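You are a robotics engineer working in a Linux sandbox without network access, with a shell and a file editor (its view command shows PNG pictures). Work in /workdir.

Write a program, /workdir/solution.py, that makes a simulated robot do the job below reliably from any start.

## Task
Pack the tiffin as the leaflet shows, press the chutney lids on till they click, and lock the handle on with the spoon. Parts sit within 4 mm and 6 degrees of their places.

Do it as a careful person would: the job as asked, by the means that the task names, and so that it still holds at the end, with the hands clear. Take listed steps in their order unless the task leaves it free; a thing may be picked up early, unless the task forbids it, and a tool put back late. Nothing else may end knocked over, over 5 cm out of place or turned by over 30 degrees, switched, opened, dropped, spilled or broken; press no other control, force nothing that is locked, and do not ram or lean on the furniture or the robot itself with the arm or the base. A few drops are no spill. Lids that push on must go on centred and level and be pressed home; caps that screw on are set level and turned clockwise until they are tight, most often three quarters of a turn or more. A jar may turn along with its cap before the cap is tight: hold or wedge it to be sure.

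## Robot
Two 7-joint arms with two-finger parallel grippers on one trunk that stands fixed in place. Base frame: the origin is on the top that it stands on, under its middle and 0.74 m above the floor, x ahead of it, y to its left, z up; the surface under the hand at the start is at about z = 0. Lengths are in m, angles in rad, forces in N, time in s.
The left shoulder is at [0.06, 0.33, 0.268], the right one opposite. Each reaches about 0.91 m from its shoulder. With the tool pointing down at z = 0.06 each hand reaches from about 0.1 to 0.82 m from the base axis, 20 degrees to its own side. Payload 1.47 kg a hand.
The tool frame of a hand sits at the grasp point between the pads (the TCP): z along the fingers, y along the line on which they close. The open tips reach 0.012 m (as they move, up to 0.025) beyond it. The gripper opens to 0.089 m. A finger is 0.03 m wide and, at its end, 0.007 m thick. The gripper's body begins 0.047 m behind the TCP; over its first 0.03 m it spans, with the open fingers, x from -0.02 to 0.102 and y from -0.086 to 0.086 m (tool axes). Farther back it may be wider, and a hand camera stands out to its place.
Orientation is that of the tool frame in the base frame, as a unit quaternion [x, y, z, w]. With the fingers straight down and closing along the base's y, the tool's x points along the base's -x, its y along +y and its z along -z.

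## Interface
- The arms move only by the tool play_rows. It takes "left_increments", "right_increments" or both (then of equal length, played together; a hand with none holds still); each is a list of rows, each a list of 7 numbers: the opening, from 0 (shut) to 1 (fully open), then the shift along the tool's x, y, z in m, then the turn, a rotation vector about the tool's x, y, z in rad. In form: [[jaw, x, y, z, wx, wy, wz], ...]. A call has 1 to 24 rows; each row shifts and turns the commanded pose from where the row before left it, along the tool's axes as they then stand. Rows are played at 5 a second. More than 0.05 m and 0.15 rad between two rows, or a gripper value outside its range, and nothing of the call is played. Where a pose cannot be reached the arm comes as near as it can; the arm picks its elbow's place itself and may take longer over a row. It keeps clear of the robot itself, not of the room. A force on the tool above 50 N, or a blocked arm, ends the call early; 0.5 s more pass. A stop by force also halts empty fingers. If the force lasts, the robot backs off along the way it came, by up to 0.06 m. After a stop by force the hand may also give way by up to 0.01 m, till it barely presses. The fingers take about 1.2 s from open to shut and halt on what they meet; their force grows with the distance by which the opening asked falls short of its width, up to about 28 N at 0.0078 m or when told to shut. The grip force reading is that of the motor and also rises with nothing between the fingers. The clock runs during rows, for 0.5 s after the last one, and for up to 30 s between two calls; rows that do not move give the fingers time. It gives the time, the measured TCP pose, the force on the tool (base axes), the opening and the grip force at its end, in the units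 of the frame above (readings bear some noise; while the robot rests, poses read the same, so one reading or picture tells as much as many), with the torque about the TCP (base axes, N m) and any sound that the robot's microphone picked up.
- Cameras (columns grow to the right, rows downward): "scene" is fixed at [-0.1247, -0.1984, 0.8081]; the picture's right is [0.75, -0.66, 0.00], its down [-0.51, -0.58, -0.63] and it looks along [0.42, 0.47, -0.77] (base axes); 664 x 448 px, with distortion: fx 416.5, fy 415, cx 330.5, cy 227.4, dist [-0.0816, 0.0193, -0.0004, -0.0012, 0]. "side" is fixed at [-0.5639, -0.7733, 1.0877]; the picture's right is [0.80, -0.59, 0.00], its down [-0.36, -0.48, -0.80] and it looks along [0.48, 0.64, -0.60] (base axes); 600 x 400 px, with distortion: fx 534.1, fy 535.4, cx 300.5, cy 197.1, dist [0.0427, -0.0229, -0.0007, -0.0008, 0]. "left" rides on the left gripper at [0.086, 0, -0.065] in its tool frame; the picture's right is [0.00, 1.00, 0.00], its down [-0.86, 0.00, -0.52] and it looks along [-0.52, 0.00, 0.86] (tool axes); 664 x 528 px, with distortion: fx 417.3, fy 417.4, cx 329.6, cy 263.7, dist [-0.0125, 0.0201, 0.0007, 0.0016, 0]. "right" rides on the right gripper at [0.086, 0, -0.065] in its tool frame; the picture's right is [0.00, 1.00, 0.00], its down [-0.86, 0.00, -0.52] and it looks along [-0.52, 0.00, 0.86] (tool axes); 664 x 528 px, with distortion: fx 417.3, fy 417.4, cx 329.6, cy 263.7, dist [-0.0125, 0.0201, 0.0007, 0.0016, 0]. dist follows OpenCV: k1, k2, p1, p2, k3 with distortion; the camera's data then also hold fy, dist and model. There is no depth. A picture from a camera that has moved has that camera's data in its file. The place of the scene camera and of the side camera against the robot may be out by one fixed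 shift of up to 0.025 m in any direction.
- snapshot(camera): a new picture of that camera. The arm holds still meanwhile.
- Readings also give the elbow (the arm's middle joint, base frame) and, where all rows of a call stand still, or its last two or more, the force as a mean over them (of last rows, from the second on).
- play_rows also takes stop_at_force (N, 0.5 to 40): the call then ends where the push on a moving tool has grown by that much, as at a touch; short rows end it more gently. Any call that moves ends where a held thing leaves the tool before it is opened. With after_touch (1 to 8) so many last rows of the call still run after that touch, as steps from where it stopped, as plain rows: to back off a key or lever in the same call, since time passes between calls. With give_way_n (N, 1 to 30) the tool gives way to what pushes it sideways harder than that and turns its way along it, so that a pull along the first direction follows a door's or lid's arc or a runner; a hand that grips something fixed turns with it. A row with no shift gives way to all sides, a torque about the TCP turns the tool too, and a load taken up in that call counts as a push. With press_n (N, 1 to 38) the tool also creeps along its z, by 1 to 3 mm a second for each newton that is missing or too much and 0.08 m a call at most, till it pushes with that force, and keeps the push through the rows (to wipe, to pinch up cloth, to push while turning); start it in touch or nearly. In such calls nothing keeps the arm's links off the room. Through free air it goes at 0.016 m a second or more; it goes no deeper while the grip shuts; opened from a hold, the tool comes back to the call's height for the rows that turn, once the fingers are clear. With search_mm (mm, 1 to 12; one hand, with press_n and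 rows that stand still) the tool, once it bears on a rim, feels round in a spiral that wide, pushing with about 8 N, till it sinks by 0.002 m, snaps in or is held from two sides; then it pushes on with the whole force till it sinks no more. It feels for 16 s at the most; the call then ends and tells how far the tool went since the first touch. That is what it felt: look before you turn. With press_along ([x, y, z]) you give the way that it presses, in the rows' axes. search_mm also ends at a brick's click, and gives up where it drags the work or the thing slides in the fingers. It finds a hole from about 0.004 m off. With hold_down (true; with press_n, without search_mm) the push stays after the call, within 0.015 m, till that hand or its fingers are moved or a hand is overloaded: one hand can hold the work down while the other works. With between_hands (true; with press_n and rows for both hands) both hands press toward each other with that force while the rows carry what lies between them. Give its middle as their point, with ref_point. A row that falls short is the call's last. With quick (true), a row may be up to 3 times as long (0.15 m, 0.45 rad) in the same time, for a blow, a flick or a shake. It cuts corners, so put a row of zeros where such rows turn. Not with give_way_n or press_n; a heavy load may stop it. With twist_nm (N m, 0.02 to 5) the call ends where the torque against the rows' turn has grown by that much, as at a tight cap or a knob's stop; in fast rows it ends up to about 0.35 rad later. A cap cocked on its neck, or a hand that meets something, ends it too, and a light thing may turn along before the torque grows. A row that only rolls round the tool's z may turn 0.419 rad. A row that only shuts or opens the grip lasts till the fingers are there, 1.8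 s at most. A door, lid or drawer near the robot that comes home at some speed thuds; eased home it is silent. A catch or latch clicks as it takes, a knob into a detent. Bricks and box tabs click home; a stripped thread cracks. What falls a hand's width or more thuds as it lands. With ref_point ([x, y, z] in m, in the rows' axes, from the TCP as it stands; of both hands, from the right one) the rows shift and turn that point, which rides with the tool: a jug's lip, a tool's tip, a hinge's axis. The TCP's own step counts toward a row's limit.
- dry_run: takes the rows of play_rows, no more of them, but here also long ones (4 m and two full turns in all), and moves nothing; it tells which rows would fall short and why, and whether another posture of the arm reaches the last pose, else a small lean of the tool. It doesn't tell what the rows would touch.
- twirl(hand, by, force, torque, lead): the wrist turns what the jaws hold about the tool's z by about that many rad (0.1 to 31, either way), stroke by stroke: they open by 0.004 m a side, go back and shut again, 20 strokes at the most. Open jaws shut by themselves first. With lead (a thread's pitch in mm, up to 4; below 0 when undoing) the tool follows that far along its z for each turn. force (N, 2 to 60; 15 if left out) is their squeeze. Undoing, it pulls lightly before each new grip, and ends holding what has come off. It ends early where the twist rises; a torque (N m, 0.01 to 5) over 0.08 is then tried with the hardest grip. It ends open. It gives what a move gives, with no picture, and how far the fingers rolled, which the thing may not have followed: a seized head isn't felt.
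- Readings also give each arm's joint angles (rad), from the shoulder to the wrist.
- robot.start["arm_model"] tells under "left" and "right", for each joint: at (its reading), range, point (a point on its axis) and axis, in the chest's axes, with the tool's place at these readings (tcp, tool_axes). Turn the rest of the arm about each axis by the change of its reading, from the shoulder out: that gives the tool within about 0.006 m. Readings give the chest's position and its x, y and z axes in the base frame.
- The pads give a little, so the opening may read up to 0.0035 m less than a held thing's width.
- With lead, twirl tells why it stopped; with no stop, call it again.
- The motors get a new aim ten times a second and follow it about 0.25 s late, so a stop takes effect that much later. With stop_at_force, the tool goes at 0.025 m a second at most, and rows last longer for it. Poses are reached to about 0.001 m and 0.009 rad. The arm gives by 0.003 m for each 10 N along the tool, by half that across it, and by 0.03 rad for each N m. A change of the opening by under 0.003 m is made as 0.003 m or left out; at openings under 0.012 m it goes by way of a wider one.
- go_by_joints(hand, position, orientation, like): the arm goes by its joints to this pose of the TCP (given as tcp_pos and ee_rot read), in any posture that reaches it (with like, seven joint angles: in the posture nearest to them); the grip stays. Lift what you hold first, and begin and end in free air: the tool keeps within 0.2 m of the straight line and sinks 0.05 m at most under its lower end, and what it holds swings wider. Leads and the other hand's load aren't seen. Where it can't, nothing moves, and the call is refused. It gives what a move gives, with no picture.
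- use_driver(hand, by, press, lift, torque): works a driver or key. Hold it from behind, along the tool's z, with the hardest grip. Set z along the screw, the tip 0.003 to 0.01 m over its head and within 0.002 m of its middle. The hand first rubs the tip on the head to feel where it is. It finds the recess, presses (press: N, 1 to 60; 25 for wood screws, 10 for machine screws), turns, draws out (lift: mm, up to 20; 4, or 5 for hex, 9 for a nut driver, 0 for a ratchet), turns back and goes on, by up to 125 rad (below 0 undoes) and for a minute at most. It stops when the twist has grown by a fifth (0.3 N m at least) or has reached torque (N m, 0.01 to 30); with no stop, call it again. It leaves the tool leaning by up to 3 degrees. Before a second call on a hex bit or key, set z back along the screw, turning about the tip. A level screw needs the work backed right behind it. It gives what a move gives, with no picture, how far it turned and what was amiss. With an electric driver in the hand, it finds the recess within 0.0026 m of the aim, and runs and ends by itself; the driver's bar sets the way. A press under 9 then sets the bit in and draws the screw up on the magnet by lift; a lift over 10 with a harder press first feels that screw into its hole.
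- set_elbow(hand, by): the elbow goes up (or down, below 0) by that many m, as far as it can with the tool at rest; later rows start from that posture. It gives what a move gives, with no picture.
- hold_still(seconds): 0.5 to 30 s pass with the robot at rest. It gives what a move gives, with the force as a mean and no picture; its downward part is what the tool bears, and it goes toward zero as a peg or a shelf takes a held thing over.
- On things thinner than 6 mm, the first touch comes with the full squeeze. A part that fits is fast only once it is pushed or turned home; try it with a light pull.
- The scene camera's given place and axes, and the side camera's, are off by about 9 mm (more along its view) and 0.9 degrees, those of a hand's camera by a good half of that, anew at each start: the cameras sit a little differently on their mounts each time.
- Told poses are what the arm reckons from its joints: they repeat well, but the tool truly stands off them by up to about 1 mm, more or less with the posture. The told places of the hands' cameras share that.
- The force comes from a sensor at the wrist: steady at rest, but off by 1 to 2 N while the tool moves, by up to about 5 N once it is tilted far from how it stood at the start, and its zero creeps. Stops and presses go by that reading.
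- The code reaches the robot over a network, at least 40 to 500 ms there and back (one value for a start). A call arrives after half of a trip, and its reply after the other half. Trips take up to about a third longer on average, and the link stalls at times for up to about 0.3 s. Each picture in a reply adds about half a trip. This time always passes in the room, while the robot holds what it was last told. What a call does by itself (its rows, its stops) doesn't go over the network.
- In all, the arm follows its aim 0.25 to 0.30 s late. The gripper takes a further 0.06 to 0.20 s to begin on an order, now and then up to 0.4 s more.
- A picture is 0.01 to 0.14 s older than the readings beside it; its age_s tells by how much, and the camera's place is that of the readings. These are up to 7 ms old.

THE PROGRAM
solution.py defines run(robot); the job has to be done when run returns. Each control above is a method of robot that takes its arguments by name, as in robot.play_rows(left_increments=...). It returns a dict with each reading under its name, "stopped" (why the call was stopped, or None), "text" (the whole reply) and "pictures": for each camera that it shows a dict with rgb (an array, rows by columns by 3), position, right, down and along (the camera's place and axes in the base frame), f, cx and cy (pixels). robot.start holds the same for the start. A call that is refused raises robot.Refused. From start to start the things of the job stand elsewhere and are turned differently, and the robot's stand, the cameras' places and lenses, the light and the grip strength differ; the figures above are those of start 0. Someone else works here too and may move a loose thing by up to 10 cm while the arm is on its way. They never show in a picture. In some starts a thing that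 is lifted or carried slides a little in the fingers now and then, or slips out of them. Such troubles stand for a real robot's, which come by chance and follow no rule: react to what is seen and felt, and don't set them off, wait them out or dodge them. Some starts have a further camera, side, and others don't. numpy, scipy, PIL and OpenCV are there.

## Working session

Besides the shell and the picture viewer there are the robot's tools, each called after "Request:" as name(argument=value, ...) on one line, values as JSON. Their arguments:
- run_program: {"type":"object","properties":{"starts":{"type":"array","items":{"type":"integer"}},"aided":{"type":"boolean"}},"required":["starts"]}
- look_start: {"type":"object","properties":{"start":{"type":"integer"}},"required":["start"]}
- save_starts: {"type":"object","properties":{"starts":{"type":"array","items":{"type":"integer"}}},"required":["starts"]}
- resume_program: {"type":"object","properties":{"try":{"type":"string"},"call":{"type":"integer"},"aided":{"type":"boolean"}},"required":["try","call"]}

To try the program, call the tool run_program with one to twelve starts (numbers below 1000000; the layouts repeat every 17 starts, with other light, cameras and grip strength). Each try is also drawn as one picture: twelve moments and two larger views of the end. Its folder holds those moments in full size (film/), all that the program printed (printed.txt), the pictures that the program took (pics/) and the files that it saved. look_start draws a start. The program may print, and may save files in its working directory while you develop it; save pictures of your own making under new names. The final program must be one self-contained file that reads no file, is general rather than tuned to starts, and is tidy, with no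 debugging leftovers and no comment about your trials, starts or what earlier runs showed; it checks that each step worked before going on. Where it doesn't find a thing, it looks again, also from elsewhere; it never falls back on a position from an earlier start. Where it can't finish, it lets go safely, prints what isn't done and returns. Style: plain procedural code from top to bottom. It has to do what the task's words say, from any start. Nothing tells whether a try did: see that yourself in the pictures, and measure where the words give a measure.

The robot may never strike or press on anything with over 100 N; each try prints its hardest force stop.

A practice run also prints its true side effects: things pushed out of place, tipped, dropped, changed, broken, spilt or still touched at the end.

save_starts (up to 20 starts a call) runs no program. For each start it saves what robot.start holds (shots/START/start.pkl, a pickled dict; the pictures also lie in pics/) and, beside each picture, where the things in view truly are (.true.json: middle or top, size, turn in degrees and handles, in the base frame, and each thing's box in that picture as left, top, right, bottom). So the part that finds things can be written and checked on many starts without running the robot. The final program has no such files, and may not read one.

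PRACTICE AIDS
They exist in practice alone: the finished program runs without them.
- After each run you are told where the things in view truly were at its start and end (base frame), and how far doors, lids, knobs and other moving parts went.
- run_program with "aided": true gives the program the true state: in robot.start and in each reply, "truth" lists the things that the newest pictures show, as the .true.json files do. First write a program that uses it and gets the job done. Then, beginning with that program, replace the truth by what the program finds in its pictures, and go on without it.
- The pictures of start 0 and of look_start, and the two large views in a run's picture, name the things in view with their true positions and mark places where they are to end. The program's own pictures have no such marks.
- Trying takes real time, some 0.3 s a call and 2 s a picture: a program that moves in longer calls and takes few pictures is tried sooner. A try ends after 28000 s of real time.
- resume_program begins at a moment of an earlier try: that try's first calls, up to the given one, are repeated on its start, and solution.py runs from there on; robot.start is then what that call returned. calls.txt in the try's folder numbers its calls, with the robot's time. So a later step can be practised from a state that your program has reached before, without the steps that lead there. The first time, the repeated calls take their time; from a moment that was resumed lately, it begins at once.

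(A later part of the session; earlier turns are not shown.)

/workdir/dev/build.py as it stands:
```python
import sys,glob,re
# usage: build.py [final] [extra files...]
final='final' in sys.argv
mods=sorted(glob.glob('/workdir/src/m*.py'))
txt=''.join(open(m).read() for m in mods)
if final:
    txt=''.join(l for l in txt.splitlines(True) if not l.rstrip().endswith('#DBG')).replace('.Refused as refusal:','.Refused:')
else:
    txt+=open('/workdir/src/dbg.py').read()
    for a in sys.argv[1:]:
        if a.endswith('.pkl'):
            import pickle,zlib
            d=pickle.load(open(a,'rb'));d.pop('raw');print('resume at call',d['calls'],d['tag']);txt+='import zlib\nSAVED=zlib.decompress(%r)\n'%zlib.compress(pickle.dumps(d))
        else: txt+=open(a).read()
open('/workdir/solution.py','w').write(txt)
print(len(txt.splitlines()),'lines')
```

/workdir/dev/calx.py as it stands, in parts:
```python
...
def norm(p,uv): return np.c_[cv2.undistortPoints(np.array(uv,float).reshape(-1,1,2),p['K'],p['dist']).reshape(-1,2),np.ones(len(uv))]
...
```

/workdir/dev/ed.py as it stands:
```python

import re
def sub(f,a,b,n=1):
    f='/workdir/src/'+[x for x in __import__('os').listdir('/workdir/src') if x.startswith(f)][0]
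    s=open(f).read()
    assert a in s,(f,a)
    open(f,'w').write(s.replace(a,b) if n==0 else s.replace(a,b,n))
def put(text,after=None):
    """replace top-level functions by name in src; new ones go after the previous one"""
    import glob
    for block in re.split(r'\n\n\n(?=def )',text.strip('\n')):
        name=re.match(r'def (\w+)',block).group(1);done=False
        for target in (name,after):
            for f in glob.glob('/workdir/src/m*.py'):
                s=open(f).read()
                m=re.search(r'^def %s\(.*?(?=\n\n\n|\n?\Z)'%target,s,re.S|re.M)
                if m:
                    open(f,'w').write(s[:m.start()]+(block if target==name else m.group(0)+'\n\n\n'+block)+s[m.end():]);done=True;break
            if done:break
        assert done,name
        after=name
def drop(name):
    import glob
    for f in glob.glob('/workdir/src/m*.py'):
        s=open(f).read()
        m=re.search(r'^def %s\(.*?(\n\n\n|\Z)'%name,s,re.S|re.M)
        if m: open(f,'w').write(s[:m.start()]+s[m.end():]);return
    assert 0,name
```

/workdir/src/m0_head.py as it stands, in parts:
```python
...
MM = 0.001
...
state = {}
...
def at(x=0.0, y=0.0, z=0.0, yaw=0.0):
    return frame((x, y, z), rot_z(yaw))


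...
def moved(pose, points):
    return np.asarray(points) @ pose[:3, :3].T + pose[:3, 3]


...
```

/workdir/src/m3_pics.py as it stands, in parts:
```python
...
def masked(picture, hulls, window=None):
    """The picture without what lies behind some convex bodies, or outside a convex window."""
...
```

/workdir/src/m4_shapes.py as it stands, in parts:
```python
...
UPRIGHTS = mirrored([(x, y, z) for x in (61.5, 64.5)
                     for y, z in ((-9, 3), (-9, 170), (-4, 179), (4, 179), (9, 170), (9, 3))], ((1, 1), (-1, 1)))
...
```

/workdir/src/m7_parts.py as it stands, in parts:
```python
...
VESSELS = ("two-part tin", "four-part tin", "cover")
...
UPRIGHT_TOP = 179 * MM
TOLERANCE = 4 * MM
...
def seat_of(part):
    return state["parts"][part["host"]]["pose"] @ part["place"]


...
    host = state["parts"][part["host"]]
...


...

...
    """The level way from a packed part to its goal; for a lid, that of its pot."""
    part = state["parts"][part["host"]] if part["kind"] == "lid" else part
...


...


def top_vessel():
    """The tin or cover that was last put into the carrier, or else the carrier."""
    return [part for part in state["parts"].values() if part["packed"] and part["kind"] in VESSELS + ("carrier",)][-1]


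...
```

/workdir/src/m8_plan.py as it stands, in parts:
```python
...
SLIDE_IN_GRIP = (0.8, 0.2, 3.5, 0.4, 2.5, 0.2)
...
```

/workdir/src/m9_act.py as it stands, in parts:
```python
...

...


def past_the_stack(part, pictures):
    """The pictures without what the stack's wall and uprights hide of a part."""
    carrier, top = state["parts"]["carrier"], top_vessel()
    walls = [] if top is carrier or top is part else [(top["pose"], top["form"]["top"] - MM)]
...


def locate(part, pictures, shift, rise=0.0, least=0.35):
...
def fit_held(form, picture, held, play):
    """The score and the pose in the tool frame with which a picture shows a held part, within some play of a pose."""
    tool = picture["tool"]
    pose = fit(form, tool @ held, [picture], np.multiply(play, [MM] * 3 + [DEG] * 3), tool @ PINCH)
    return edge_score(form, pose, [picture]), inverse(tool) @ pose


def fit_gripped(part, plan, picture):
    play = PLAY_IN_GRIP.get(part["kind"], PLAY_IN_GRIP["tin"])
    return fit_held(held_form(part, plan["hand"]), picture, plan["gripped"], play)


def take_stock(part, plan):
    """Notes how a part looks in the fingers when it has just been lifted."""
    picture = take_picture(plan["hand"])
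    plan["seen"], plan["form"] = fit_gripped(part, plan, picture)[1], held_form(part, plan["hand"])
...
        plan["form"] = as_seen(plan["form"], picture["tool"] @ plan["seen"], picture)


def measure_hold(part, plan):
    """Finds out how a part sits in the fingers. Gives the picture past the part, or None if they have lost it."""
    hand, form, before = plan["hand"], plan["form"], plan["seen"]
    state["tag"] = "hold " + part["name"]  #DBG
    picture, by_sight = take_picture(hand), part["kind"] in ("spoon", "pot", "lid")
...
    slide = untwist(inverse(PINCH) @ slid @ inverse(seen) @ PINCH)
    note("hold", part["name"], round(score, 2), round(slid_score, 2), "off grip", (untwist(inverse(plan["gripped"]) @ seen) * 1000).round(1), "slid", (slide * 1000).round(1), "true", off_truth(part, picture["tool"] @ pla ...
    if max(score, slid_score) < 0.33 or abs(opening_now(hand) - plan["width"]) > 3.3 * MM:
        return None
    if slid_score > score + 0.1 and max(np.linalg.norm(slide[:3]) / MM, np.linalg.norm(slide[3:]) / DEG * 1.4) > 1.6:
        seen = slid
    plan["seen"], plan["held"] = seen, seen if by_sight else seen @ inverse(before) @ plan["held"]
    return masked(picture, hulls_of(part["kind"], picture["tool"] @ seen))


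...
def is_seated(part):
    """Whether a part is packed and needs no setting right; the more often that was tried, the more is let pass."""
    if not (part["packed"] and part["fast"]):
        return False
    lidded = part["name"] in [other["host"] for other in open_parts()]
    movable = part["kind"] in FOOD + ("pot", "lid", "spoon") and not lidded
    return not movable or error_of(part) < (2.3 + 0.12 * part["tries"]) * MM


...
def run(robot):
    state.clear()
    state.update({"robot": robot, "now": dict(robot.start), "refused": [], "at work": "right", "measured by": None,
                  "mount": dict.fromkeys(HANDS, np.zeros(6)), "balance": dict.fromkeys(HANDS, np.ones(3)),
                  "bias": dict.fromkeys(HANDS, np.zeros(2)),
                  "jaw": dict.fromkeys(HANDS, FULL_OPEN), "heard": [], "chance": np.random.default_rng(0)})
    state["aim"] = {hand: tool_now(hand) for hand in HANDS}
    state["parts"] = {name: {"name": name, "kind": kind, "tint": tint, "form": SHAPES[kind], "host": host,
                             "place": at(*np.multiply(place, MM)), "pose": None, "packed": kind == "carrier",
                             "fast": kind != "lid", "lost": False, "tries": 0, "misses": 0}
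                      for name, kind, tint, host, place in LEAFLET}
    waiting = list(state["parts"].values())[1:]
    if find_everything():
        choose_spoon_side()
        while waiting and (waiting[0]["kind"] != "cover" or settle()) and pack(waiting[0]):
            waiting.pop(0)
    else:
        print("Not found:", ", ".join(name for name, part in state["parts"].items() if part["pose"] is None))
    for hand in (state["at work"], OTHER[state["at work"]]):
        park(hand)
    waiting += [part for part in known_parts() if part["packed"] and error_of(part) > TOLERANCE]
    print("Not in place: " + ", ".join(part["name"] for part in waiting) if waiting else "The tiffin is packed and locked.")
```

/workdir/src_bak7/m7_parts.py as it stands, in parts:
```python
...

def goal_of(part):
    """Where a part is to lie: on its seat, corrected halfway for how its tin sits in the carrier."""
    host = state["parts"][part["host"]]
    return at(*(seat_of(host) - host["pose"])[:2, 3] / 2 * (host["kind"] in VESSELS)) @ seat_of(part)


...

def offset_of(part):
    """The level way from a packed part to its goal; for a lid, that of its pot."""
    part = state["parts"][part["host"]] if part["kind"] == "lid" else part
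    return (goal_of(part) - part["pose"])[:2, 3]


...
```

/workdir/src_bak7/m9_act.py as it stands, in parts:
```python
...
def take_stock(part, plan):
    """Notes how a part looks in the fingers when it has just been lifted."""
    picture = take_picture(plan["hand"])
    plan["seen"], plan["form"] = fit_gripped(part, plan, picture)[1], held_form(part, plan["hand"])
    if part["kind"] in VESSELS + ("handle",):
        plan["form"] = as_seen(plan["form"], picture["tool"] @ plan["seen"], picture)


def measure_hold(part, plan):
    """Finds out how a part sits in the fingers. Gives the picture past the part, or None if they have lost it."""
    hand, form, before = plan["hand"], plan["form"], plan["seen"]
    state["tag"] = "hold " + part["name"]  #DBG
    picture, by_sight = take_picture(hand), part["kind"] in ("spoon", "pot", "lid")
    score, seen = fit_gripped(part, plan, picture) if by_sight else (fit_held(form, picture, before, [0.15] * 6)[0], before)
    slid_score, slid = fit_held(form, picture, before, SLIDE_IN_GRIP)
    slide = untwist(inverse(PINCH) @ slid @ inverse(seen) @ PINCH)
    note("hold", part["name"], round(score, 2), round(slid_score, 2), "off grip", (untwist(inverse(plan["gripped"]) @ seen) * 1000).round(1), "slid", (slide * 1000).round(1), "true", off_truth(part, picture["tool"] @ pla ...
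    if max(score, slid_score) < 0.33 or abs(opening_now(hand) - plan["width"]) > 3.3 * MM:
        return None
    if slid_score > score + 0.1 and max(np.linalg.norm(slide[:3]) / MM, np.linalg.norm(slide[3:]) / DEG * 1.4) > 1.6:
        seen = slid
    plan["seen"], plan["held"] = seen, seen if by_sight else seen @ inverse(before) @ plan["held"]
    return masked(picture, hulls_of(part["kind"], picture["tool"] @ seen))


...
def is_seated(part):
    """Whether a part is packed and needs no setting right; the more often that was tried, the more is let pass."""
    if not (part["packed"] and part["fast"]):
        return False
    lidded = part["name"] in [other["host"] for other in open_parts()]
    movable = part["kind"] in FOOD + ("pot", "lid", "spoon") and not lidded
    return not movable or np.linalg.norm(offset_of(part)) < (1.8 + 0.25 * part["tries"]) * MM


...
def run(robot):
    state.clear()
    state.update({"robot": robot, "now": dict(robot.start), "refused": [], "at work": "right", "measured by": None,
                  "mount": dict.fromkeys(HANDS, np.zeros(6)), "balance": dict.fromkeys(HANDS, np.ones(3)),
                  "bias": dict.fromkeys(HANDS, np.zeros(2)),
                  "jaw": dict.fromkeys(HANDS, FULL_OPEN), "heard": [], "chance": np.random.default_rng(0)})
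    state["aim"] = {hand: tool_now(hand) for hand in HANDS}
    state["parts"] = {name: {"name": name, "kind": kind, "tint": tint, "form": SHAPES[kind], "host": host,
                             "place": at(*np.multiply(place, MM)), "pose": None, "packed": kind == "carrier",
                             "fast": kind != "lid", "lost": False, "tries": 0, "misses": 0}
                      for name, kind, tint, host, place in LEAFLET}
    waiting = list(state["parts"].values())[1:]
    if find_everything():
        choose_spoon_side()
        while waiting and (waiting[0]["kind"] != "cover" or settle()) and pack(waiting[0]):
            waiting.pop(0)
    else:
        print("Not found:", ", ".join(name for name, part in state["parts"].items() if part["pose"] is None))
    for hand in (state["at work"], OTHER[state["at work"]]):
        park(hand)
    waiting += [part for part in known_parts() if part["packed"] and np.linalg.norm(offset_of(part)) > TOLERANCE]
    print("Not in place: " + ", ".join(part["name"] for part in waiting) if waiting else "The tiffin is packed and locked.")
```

```bash
cd /workdir; cp -r src src_bak7; python3 - <<'E'
exec(open('dev/ed.py').read())
sub('m9','''def past_the_stack(part, pictures):
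    """The pictures without what the stack's wall and uprights hide of a part."""
    carrier, top = state["parts"]["carrier"], top_vessel()
    uprights = [] if part is carrier else [moved(carrier["pose"], upright * MM) for upright in UPRIGHTS]
    walls = [] if top is carrier or top is part else [(top["pose"], top["form"]["top"] - MM)]
    return [dict(masked(picture, uprights), walls=walls) for picture in pictures]
''','''def past_the_uprights(picture):
    return masked(picture, [moved(state["parts"]["carrier"]["pose"], upright * MM) for upright in UPRIGHTS])


def past_the_stack(part, pictures):
    """The pictures without what the stack's wall and uprights hide of a part."""
    carrier, top = state["parts"]["carrier"], top_vessel()
    walls = [] if top is carrier or top is part else [(top["pose"], top["form"]["top"] - MM)]
    return [dict(picture if part is carrier else past_the_uprights(picture), walls=walls) for picture in pictures]
''')
sub('m9','''    score, seen = fit_gripped(part, plan, picture) if by_sight else (fit_held(form, picture, before, [0.15] * 6)[0], before)
    slid_score, slid = fit_held(form, picture, before, SLIDE_IN_GRIP)
''','''    view = past_the_uprights(picture) if part["kind"] in THREADED else picture
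    score, seen = fit_gripped(part, plan, view) if by_sight else (fit_held(form, view, before, [0.15] * 6)[0], before)
    slid_score, slid = fit_held(form, view, before, SLIDE_IN_GRIP)
''')
sub('m9','''    if part["kind"] in VESSELS + ("handle",):''','''    if part["kind"] in THREADED:''')
sub('m7','''UPRIGHT_TOP = 179''','''THREADED = VESSELS + ("handle",)
UPRIGHT_TOP = 179''')
sub('m7','''def offset_of(part):
    """The level way from a packed part to its goal; for a lid, that of its pot."""
    part = state["parts"][part["host"]] if part["kind"] == "lid" else part
    return (goal_of(part) - part["pose"])[:2, 3]
''','''def offset_of(part, share=0.5):
    """The level way from a packed part to its goal; for a lid, that of its pot."""
    part = state["parts"][part["host"]] if part["kind"] == "lid" else part
    return (goal_of(part, share) - part["pose"])[:2, 3]


def error_of(part):
    """How far a packed part lies off its place, be that reckoned from its tin or from the carrier."""
    return max(np.linalg.norm(offset_of(part, share)) for share in (0, 1))
''')
sub('m7','''def goal_of(part):
    """Where a part is to lie: on its seat, corrected halfway for how its tin sits in the carrier."""
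    host = state["parts"][part["host"]]
    return at(*(seat_of(host) - host["pose"])[:2, 3] / 2 * (host["kind"] in VESSELS)) @ seat_of(part)
''','''def goal_of(part, share=0.5):
    """Where a part is to lie: on its seat, making up for a share of its tin's offset in the carrier."""
    host = state["parts"][part["host"]]
    return at(*(seat_of(host) - host["pose"])[:2, 3] * share * (host["kind"] in VESSELS)) @ seat_of(part)
''')
sub('m9','''np.linalg.norm(offset_of(part)) < (1.8 + 0.25 * part["tries"]) * MM''','''error_of(part) < (2.3 + 0.12 * part["tries"]) * MM''')
sub('m9','''part["packed"] and np.linalg.norm(offset_of(part)) > TOLERANCE]''','''part["packed"] and error_of(part) > TOLERANCE]''')
E
python3 dev/build.py; cat src/m1_arm.py src/m2_move.py src/m6_look.py
```

```text
2056 lines


# ---------------------------------------------------------------- the arms and the room around them

SHOULDER = {"left": np.array([0.06, 0.33, 0.268]), "right": np.array([0.06, -0.33, 0.268])}
SENSE = {"left": -1, "right": 1}
LINKS = np.array([(0, 0, 0), (0, 0, 0), (0, 0, 0), (0.0525, 0, 0.293), (-0.0775, 0, 0.3425), (0, 0, 0),
                  (-0.076, 0, 0.097)])
FLANGE = at(z=0.1498, yaw=np.pi)
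LOWEST = np.array([-2.9, -1.3, -2.9, 0.6, -2.92, -1.5, -2.92])
HIGHEST = np.array([2.9, 1.75, 2.9, 3.08, 2.92, 2.9, 2.92])
# Ways to hold an arm: the swings of the wrist round the tool's axis, and the way the upper arm leans (0 for either).
# In all but the first the wrist is turned over, which brings the hand close to its own shoulder.
STANCES = [((0.0, 0.2, -0.2, 0.4, -0.4, 0.6, -0.6, 0.85, -0.85), 0)] + [
    ((2.7 * side, 2.5 * side, 2.3 * side), lean) for side in (1, -1) for lean in (1, -1)]
LENS = np.array([0.086, 0, -0.065])
# Balls (joint, place, radius) that cover an arm: the shoulder and upper arm, the elbow and forearm, the wrist.
ARM_BALLS = ((1, (0, 0.045, 0.03), 0.07), (1, (0, -0.045, 0.03), 0.07), (2, (0, 0, 0.15), 0.06),
             (3, (0, 0, 0), 0.09), (3, (-0.03, 0.07, 0), 0.075), (3, (-0.0775, 0, 0.08), 0.08), (3, (-0.0775, 0, 0.2), 0.06),
             (4, (0, 0, 0), 0.07), (4, (0, 0.053, -0.012), 0.05), (6, (0, 0, -0.1), 0.052))
# The camera's pole and the feet of the two arms.
TRUNK_BALLS = np.array([(0, 0, 0.03, 0.055), (0.025, 0, 0.09, 0.048)]
                       + [(-0.01 - 0.13 * t, 0, 0.13 + 0.55 * t, 0.04) for t in np.linspace(0, 1, 12)]
                       + [(*SHOULDER[hand][:2], z, 0.055 if z else 0.066) for hand in HANDS for z in np.arange(5) * 0.05])


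def joint_frames(hand, joints):
    """The frames of the seven joints and of the tool."""
    result, current = [], frame(SHOULDER[hand], np.eye(3))
    for index, angle in enumerate(joints):
        current = current @ frame(LINKS[index], rot_y(angle) if index % 2 else rot_z(SENSE[hand] * angle))
        result.append(current)
    return result + [current @ FLANGE]


def joints_for(hand, tool, swing, lean=0):
    """Joint angles for a tool pose, with the wrist swung that far round the tool's axis; None if out of reach."""
    flange = tool @ inverse(FLANGE)
    shoulder = moved(inverse(flange), SHOULDER[hand])
    roll = (np.pi - np.arctan2(shoulder[1], shoulder[0]) + swing) % (2 * np.pi) - np.pi
    wrist = flange[:3, :3] @ rot_z(-roll)
    span = wrist.T @ (flange[:3, 3] - SHOULDER[hand]) - LINKS[6]
    upper, fore = np.linalg.norm(LINKS[3:5], axis=1)
    bend = (span @ span - upper ** 2 - fore ** 2) / (2 * upper * fore)
    if abs(bend) > 1:
        return None
    elbow = np.arccos(bend) + np.arcsin(LINKS[3, 0] / upper) - np.arcsin(LINKS[4, 0] / fore)
    across, _, along = rot_y(-elbow) @ LINKS[3] + LINKS[4]
    if abs(span[1]) > 0.97 * abs(across):
        return None
    turn = np.arcsin(-span[1] / across)
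    if abs(swing) > 2:
        turn = np.copysign(np.pi, turn) - turn
    nod = np.arctan2(across * np.cos(turn), along) - np.arctan2(span[0], span[2])
    nod = (nod + 2) % (2 * np.pi) - 2
    axes = wrist @ rot_y(-nod) @ rot_z(-turn) @ rot_y(-elbow)
    lean = lean or -np.sign(axes[2, 0])
    spin = np.arctan2(lean * axes[2, 1], -lean * axes[2, 0]) if np.hypot(*axes[2, :2]) > 0.02 else 0.0
    axes = axes @ rot_z(-spin)
    joints = np.array([np.arctan2(-axes[0, 1], axes[1, 1]), np.arctan2(-axes[2, 0], axes[2, 2]),
                       spin, elbow, turn, nod, roll])
    joints[::2] *= SENSE[hand]
    return joints if np.all(joints > LOWEST) and np.all(joints < HIGHEST) else None


def stance_of(hand, joints):
    turn = SENSE[hand] * joints[4]
    return STANCES[0 if abs(turn) < np.pi / 2 else 1 + 2 * int(turn > 0) + int(joints[1] < 0)]


def tip_reach(opening):
    """How far the fingertips stand beyond the TCP."""
    return np.sqrt(0.055 ** 2 - (opening / 2 - 0.0089) ** 2) - 0.030


def hand_balls(opening):
    """Balls (x, y, z, radius) that cover the gripper and its camera, in the tool frame."""
    half, tip = opening / 2, tip_reach(opening)
    finger = np.array([(0.009, half + 0.003, tip - 0.006, 0.006), (-0.009, half + 0.003, tip - 0.006, 0.006),
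                       (0, half + 0.004, tip - 0.02, 0.012), (0, half + 0.008, tip - 0.045, 0.013),
                       (0, half + 0.024, -0.036, 0.012), (0, min(half + 0.037, 0.073), -0.054, 0.014),
                       (0, 0.018, -0.082, 0.04)])
    body = [(0, 0, -0.12, 0.045), (0, 0, -0.17, 0.045), (0.089, 0, -0.082, 0.024), (0.055, 0, -0.1, 0.02),
            (-0.04, 0, -0.098, 0.025)]
    return np.vstack([finger, finger * (1, -1, 1, 1), body])


def arm_balls(hand, joints, tool_balls):
    """Balls that cover an arm's links, and those of its tool, in the base frame."""
    frames = joint_frames(hand, joints)
    links = np.array([(*moved(frames[index], place), radius) for index, place, radius in ARM_BALLS])
    return links, np.c_[moved(frames[7], tool_balls[:, :3]), tool_balls[:, 3]]


def gap_between(first, second):
    distance = np.linalg.norm(first[:, None, :3] - second[None, :, :3], axis=2)
    return (distance - first[:, None, 3] - second[None, :, 3]).min()


def surroundings(hand, ignore=(), other_joints=None):
    """What a hand has to keep clear of: the other arm as balls, and things as posts (x, y, radius, top)."""
    other = OTHER[hand]
    arm = arm_balls(other, joints_now(other) if other_joints is None else other_joints, hand_balls(FULL_OPEN))
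    return np.vstack(arm), posts_of_things(ignore)


def clearance(hand, joints, tool_balls, around):
    """The least gap between an arm in this posture and everything around it. Gaps to the arms count less."""
    links, tool = arm_balls(hand, joints, tool_balls)
    balls = np.vstack([links[2:], tool])
    x, y, z, radius = balls.T
    room, posts = state["room"], around[1]
    gaps = [room["front"] - x, room["left"] - y, np.maximum(y - room["clutter"], z - 0.19)]
    for foot, low, high in room["leaflets"]:
        gaps.append(np.maximum.reduce([low - y, y - high, z - 0.28, 0.875 * (foot - x) + 0.484 * z]))
    level = np.hypot(x - posts[:, :1], y - posts[:, 1:2]) - posts[:, 2:3]
    gaps.extend(np.maximum(level, z - posts[:, 3:]))
    padded = np.c_[x, y, z, np.maximum(radius, 0.022)]
    to_arms = min(gap_between(padded, around[0]) - 0.005, gap_between(padded[5:], links[:3]) + 0.008)
    return min((np.min(gaps, axis=0) - radius).min(), gap_between(balls[1:], TRUNK_BALLS), 0.6 * to_arms)


def doubt_about(hand, joints):
    """A cost for how near a posture is to those that the robot has refused."""
    offsets = [np.abs(joints - other) for side, other in state["refused"] if side == hand]
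    return sum(np.inf if offset.max() < 0.1 else 0.7 * (offset[:6].max() < 0.4) for offset in offsets)


def postures(hand, stance, tools, tool_balls, around, margin=0.004):
    """Yields (cost, joint angles at the first pose) for every swing of the wrist in which all the poses are clear."""
    swings, lean = stance
    for swing in swings:
        chain, least = [], 1.0
        for tool in tools:
            joints = joints_for(hand, tool, swing, lean)
            if joints is None or (chain and abs(joints[6] - chain[-1][6]) > 1.5):
                break
            least = min(least, clearance(hand, joints, tool_balls, around))
            if least < margin:
                break
            chain.append(joints)
        else:
            doubt = doubt_about(hand, chain[0])
            if doubt < np.inf:
                yield abs(swing - swings[0]) + 0.01 / (least - margin + 0.004) + doubt, chain[0]
            if least > 0.025 and not doubt:
                return


def best_posture(hand, stance, tool, tool_balls, around, margin=0.004):
    found = postures(hand, stance, [tool], tool_balls, around, margin)
    return min(found, key=lambda posture: posture[0], default=(0, None))[1]


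def stretch_is_clear(hand, start, end, tool_balls, around, steady):
    """Whether the arm can go by its joints between two postures, no closer to things than at the ends."""
    if steady:
        first, middle, last = (joint_frames(hand, joints)[7][2, :3] for joints in (start, (start + end) / 2, end))
        if np.linalg.norm(middle - (first + last) / 2) > 0.15:
            return False
    if any(doubt_about(hand, joints) == np.inf for joints in pieces(hand, start, end)[:-1]):
        return False
    needed = min(0.014, *(clearance(hand, joints, tool_balls, around) - 0.002 for joints in (start, end)))
    count = int(sweep(start, end) / 0.02) + 2
    steps = sorted(np.linspace(0, 1, count + 1)[1:-1], key=lambda step: abs(step - 0.5))
    return all(clearance(hand, start + (end - start) * step, tool_balls, around) > needed for step in steps)


def sweep(start, end):
    """Roughly how far the arm's links move between two postures."""
    return np.abs(end - start) @ (0.5, 0.5, 0.3, 0.4, 0.2, 0.2, 0.12)


def pieces(hand, start, end):
    """The postures that cut a stretch into pieces on which the tool neither strays nor sinks far."""
    middle = (start + end) / 2
    first, between, last = (joint_frames(hand, joints)[7][:3, 3] for joints in (start, middle, end))
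    if np.linalg.norm(between - (first + last) / 2) < 0.15 and between[2] > min(first[2], last[2]) - 0.03:
        return [end]
    return pieces(hand, start, middle) + pieces(hand, middle, end)


def stations(hand, ends, tool_balls, around):
    """Yields postures to pass through: straight over the two ends first, then anywhere."""
    ends = [(stance_of(hand, joints), joint_frames(hand, joints)[7]) for joints in ends]
    for height in (0.14, 0.22, 0.28, 0.35):
        for stance, tool in ends:
            if tool[2, 3] < height - 0.01:
                yield best_posture(hand, stance, raised(tool, height - tool[2, 3]), tool_balls, around)
    chance, first, last = state["chance"], ends[0][1][:2, 3], ends[1][1][:2, 3]
    for stance, tool in ends * 300:
        place = first + chance.random() * (last - first) + chance.normal(0, 0.08, 2)
        turned = frame((*place, chance.uniform(0.12, 0.38)), rot_z(chance.normal(0, 1.2)) @ tool[:3, :3])
        yield best_posture(hand, stance, turned, tool_balls, around, 0.02)


def find_route(hand, start, goal, tool_balls, around, steady, roundabout=False):
    """Postures that lead clear of everything from one posture to another, or None."""
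    def link(chains, joints):
        nearest = sorted(chains, key=lambda chain: sweep(chain[-1], joints) + 0.1 * len(chain))[:3]
        return next((chain + [joints] for chain in nearest
                     if stretch_is_clear(hand, chain[-1], joints, tool_balls, around, steady)), None)

    if not roundabout and stretch_is_clear(hand, start, goal, tool_balls, around, steady):
        return pieces(hand, start, goal)
    outward, homeward = [[start]], [[goal]]
    for joints in itertools.islice(stations(hand, (start, goal), tool_balls, around), 8 * roundabout, None):
        if joints is not None:
            out, home = link(outward, joints), link(homeward, joints)
            if out and home:
                chain = out + home[-2::-1]
                return [piece for a, b in zip(chain, chain[1:]) for piece in pieces(hand, a, b)]
            if out or home:
                (outward if out else homeward).append(out or home)
    return None




# ---------------------------------------------------------------- moving

def call(name, **arguments):
    reply = getattr(state["robot"], name)(**arguments)
    state["now"].update(reply)
    state["heard"] += [line for line in reply["text"].splitlines() if line.startswith("heard")]
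    if "left the tool" in (reply["stopped"] or ""):
        state["slipped at"] = tool_now(state["at work"])
    odd_lines(name, reply)  #DBG
    return reply


def joints_now(hand):
    return np.array(state["now"][hand + "_joint angles"], float)


def tool_now(hand):
    now = state["now"]
    return frame(now[hand + "_tcp_pos"], Rotation.from_quat(now[hand + "_ee_rot"]).as_matrix())


def opening_now(hand):
    return float(state["now"][hand + "_grip_width"])


def force_now(hand):
    return np.array(state["now"][hand + "_ft_force"], float)


def shortfall(hand):
    """By how much the tool stands off its aim."""
    return (state["aim"][hand] - tool_now(hand))[:3, 3]


def play(hand, rows, openings=None, **more):
    """Plays rows and keeps count of the commanded pose; False if the call was stopped."""
    openings = openings or [state["jaw"][hand]] * len(rows)
    increments = [[opening / FULL_OPEN, *row] for opening, row in zip(openings, rows)]
    stopped = call("play_rows", **{hand + "_increments": increments}, **more)["stopped"]
    for row in rows:
        state["aim"][hand] = state["aim"][hand] @ twist(row)
    if stopped:
        state["aim"][hand] = tool_now(hand)
    return not stopped


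def set_jaw(hand, opening, beyond=0.0):
    """Sets the opening. Fingers that shut a little beyond it and ease back come to rest more quietly on soft food."""
    if state["jaw"][hand] != opening:
        state["jaw"][hand] = opening
        if not play(hand, STILL, [opening - beyond, opening, opening]):
            call("hold_still", seconds=2)
            play(hand, STILL)


def urge(hand, way, count=1, **more):
    """Moves the aim a short way in so many rows, whatever the tool bears against; False if that is stopped."""
    return play(hand, [[*state["aim"][hand][:3, :3].T @ way / count, 0.0, 0.0, 0.0]] * count, **more)


def glide(hand, goal, step=5 * MM, stop=8.0):
    """Moves the tool straight to a pose in rows of about that step; False if a push of stop newtons ends it early."""
    free = force_now(hand)
    for _ in range(12):
        start = state["aim"][hand]
        whole = untwist(inverse(start) @ goal)
        count = int(max(np.linalg.norm(whole[:3]) / step, np.linalg.norm(whole[3:]) / 0.04 + 1))
        poses = [start @ twist(whole * share) for share in np.linspace(0, 1, count + 1)[:25]]
        if not play(hand, [untwist(inverse(a) @ b).tolist() for a, b in zip(poses, poses[1:])], stop_at_force=stop):
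            note("glide stop", ((tool_now(hand) - goal)[:3, 3] * 1000).round(1), force_now(hand))  #DBG
            if "row's line" in state["now"]["stopped"]:
                gone = moved(inverse(start), tool_now(hand)[:3, 3])
                state["aim"][hand] = start @ twist(whole * (gone @ whole[:3]) / (whole[:3] @ whole[:3]))
            return False
        lag = (tool_now(hand) - poses[-1])[:3, 3]
        if np.linalg.norm(lag) > 1.9 * MM and np.linalg.norm(force_now(hand) - free) < 1.5:
            note("REBASE", (lag * 1000).round(1))  #DBG
            state["aim"][hand] = at(*lag) @ poses[-1]
        elif count <= 24:
            note("glide", (goal[:3, 3] * 1000).round(1), (untwist(inverse(goal) @ tool_now(hand)) * 1000).round(1), force_now(hand), opening_now(hand), level=2)  #DBG
            return True
    return False


def go_to_posture(hand, joints):
    tool = joint_frames(hand, joints)[7]
    try:
        reply = call("go_by_joints", hand=hand, position=tool[:3, 3].tolist(), like=joints.tolist(),
                     orientation=Rotation.from_matrix(tool[:3, :3]).as_quat().tolist())
    except state["robot"].Refused as refusal:
        note("refused", hand, joints, refusal)  #DBG
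        state["refused"].append((hand, joints))
        return False
    note("go", hand, joints.round(2), np.abs(joints_now(hand) - joints).max().round(3), reply["stopped"], level=0 if reply["stopped"] else 2)  #DBG
    state["aim"][hand] = tool_now(hand) if reply["stopped"] else tool
    return not reply["stopped"]


def travel(hand, goal, load=None, laden=None):
    """Takes the arm through free air to a posture. load names a held part; laden are balls that cover it and the hand."""
    tool_balls, around = laden if load else hand_balls(opening_now(hand)), surroundings(hand, (load,))
    for attempt in range(2):
        route = find_route(hand, joints_now(hand), goal, tool_balls, around, load not in (None, "spoon"), attempt > 0)
        note("route", hand, attempt, route and len(route), level=2 if route else 0)  #DBG
        if route and all(go_to_posture(hand, joints) for joints in route):
            return True
    return False


# ---------------------------------------------------------------- looking round

SIGHT = np.array([-0.33, 0, 0.944])
HEADINGS = np.arange(12) * 30 * DEG


def eye_on(spot, distance, heading, pitch=0.0, lean=0.0):
    """The tool pose from which the hand's camera sees a spot clear of the fingers."""
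    axes = (tool_down(heading=heading, pitch=pitch) @ twist([0, 0, 0, lean, 0, 0]))[:3, :3]
    return frame(spot - axes @ (LENS + distance * SIGHT), axes)


def parking_posture(hand):
    """A posture that leans as far to the arm's own side as the room allows, with the shoulder's slim side inward."""
    for share in np.linspace(1, -0.1, 12):
        joints = np.array([-1.9, 0.4 * share, 1.9 - 1.2 * share, 1.55 - 0.3 * share, 0, 1.5, 0])
        if clearance(hand, joints, hand_balls(FULL_OPEN), (TRUNK_BALLS, np.zeros((0, 4)))) > 0.035:
            break
    return joints


def park(hand):
    goal = state["parked"][hand]
    return np.abs(joints_now(hand) - goal).max() < 0.05 or travel(hand, goal)


def look_from(hand, tools):
    """Takes a picture from the first of some tool poses that the arm can get to."""
    around, stances = surroundings(hand), dict.fromkeys([stance_of(hand, joints_now(hand)), STANCES[0]])
    for stance, tool in itertools.product(stances, tools):
        joints = best_posture(hand, stance, tool, hand_balls(opening_now(hand)), around, margin=0.012)
        if joints is not None and travel(hand, joints):
            return [take_picture(hand)]
    return []


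def look_round_the_room():
    """Each hand turns on the spot and takes pictures, before any arm goes anywhere."""
    pictures = []
    for hand in HANDS:
        joints, own = joints_now(hand), []
        for roll in np.copysign(1, joints[6]) * np.linspace(2.6, -2.6, 6):
            if go_to_posture(hand, np.r_[joints[:6], roll]) or not own:
                own.append(take_picture(hand))
        state["balance"][hand] = balance_colours(own)
        for picture in own:
            correct(picture)
        pictures += own
    state["room"] = measure_room(pictures)
    state["parked"] = {hand: parking_posture(hand) for hand in HANDS}
    note("room", [state["room"][key] for key in ("front", "left", "leaflets")])  #DBG
    return pictures


def survey(hand, phase=0):
    """Pictures of the hand's side of the table, from all sorts of heights and angles."""
    manners = ((0.34, 0, 0), (0.36, -0.35, 0.2), (0.45, 0.2, -0.25), (0.33, -0.2, -0.25), (0.42, 0.1, 0.3))
    room, pictures = state["room"], []
    ends = (room["left"] - 0.14, room["left"] - 1.0)
    rows = np.linspace(ends[0], min(0.15, ends[0] - 0.3), 3) if hand == "left" else \
        np.linspace(ends[1], max(0.0, ends[1] + 0.3), 3)
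    spots = [(x, y, 0) for index, y in enumerate(rows) for x in (0.17, 0.35, 0.52)[::1 - 2 * (index % 2)]]
    park(OTHER[hand])
    for index, spot in enumerate(spots, phase):
        distance, pitch, lean = manners[index % len(manners)]
        headings = sorted(HEADINGS, key=lambda heading: -np.cos(heading - 1.3 * index))
        pictures += look_from(hand, [eye_on(np.array(spot), distance + more, heading, pitch, lean)
                                     for more in (0, 0.05) for heading in headings])
    return pictures
```

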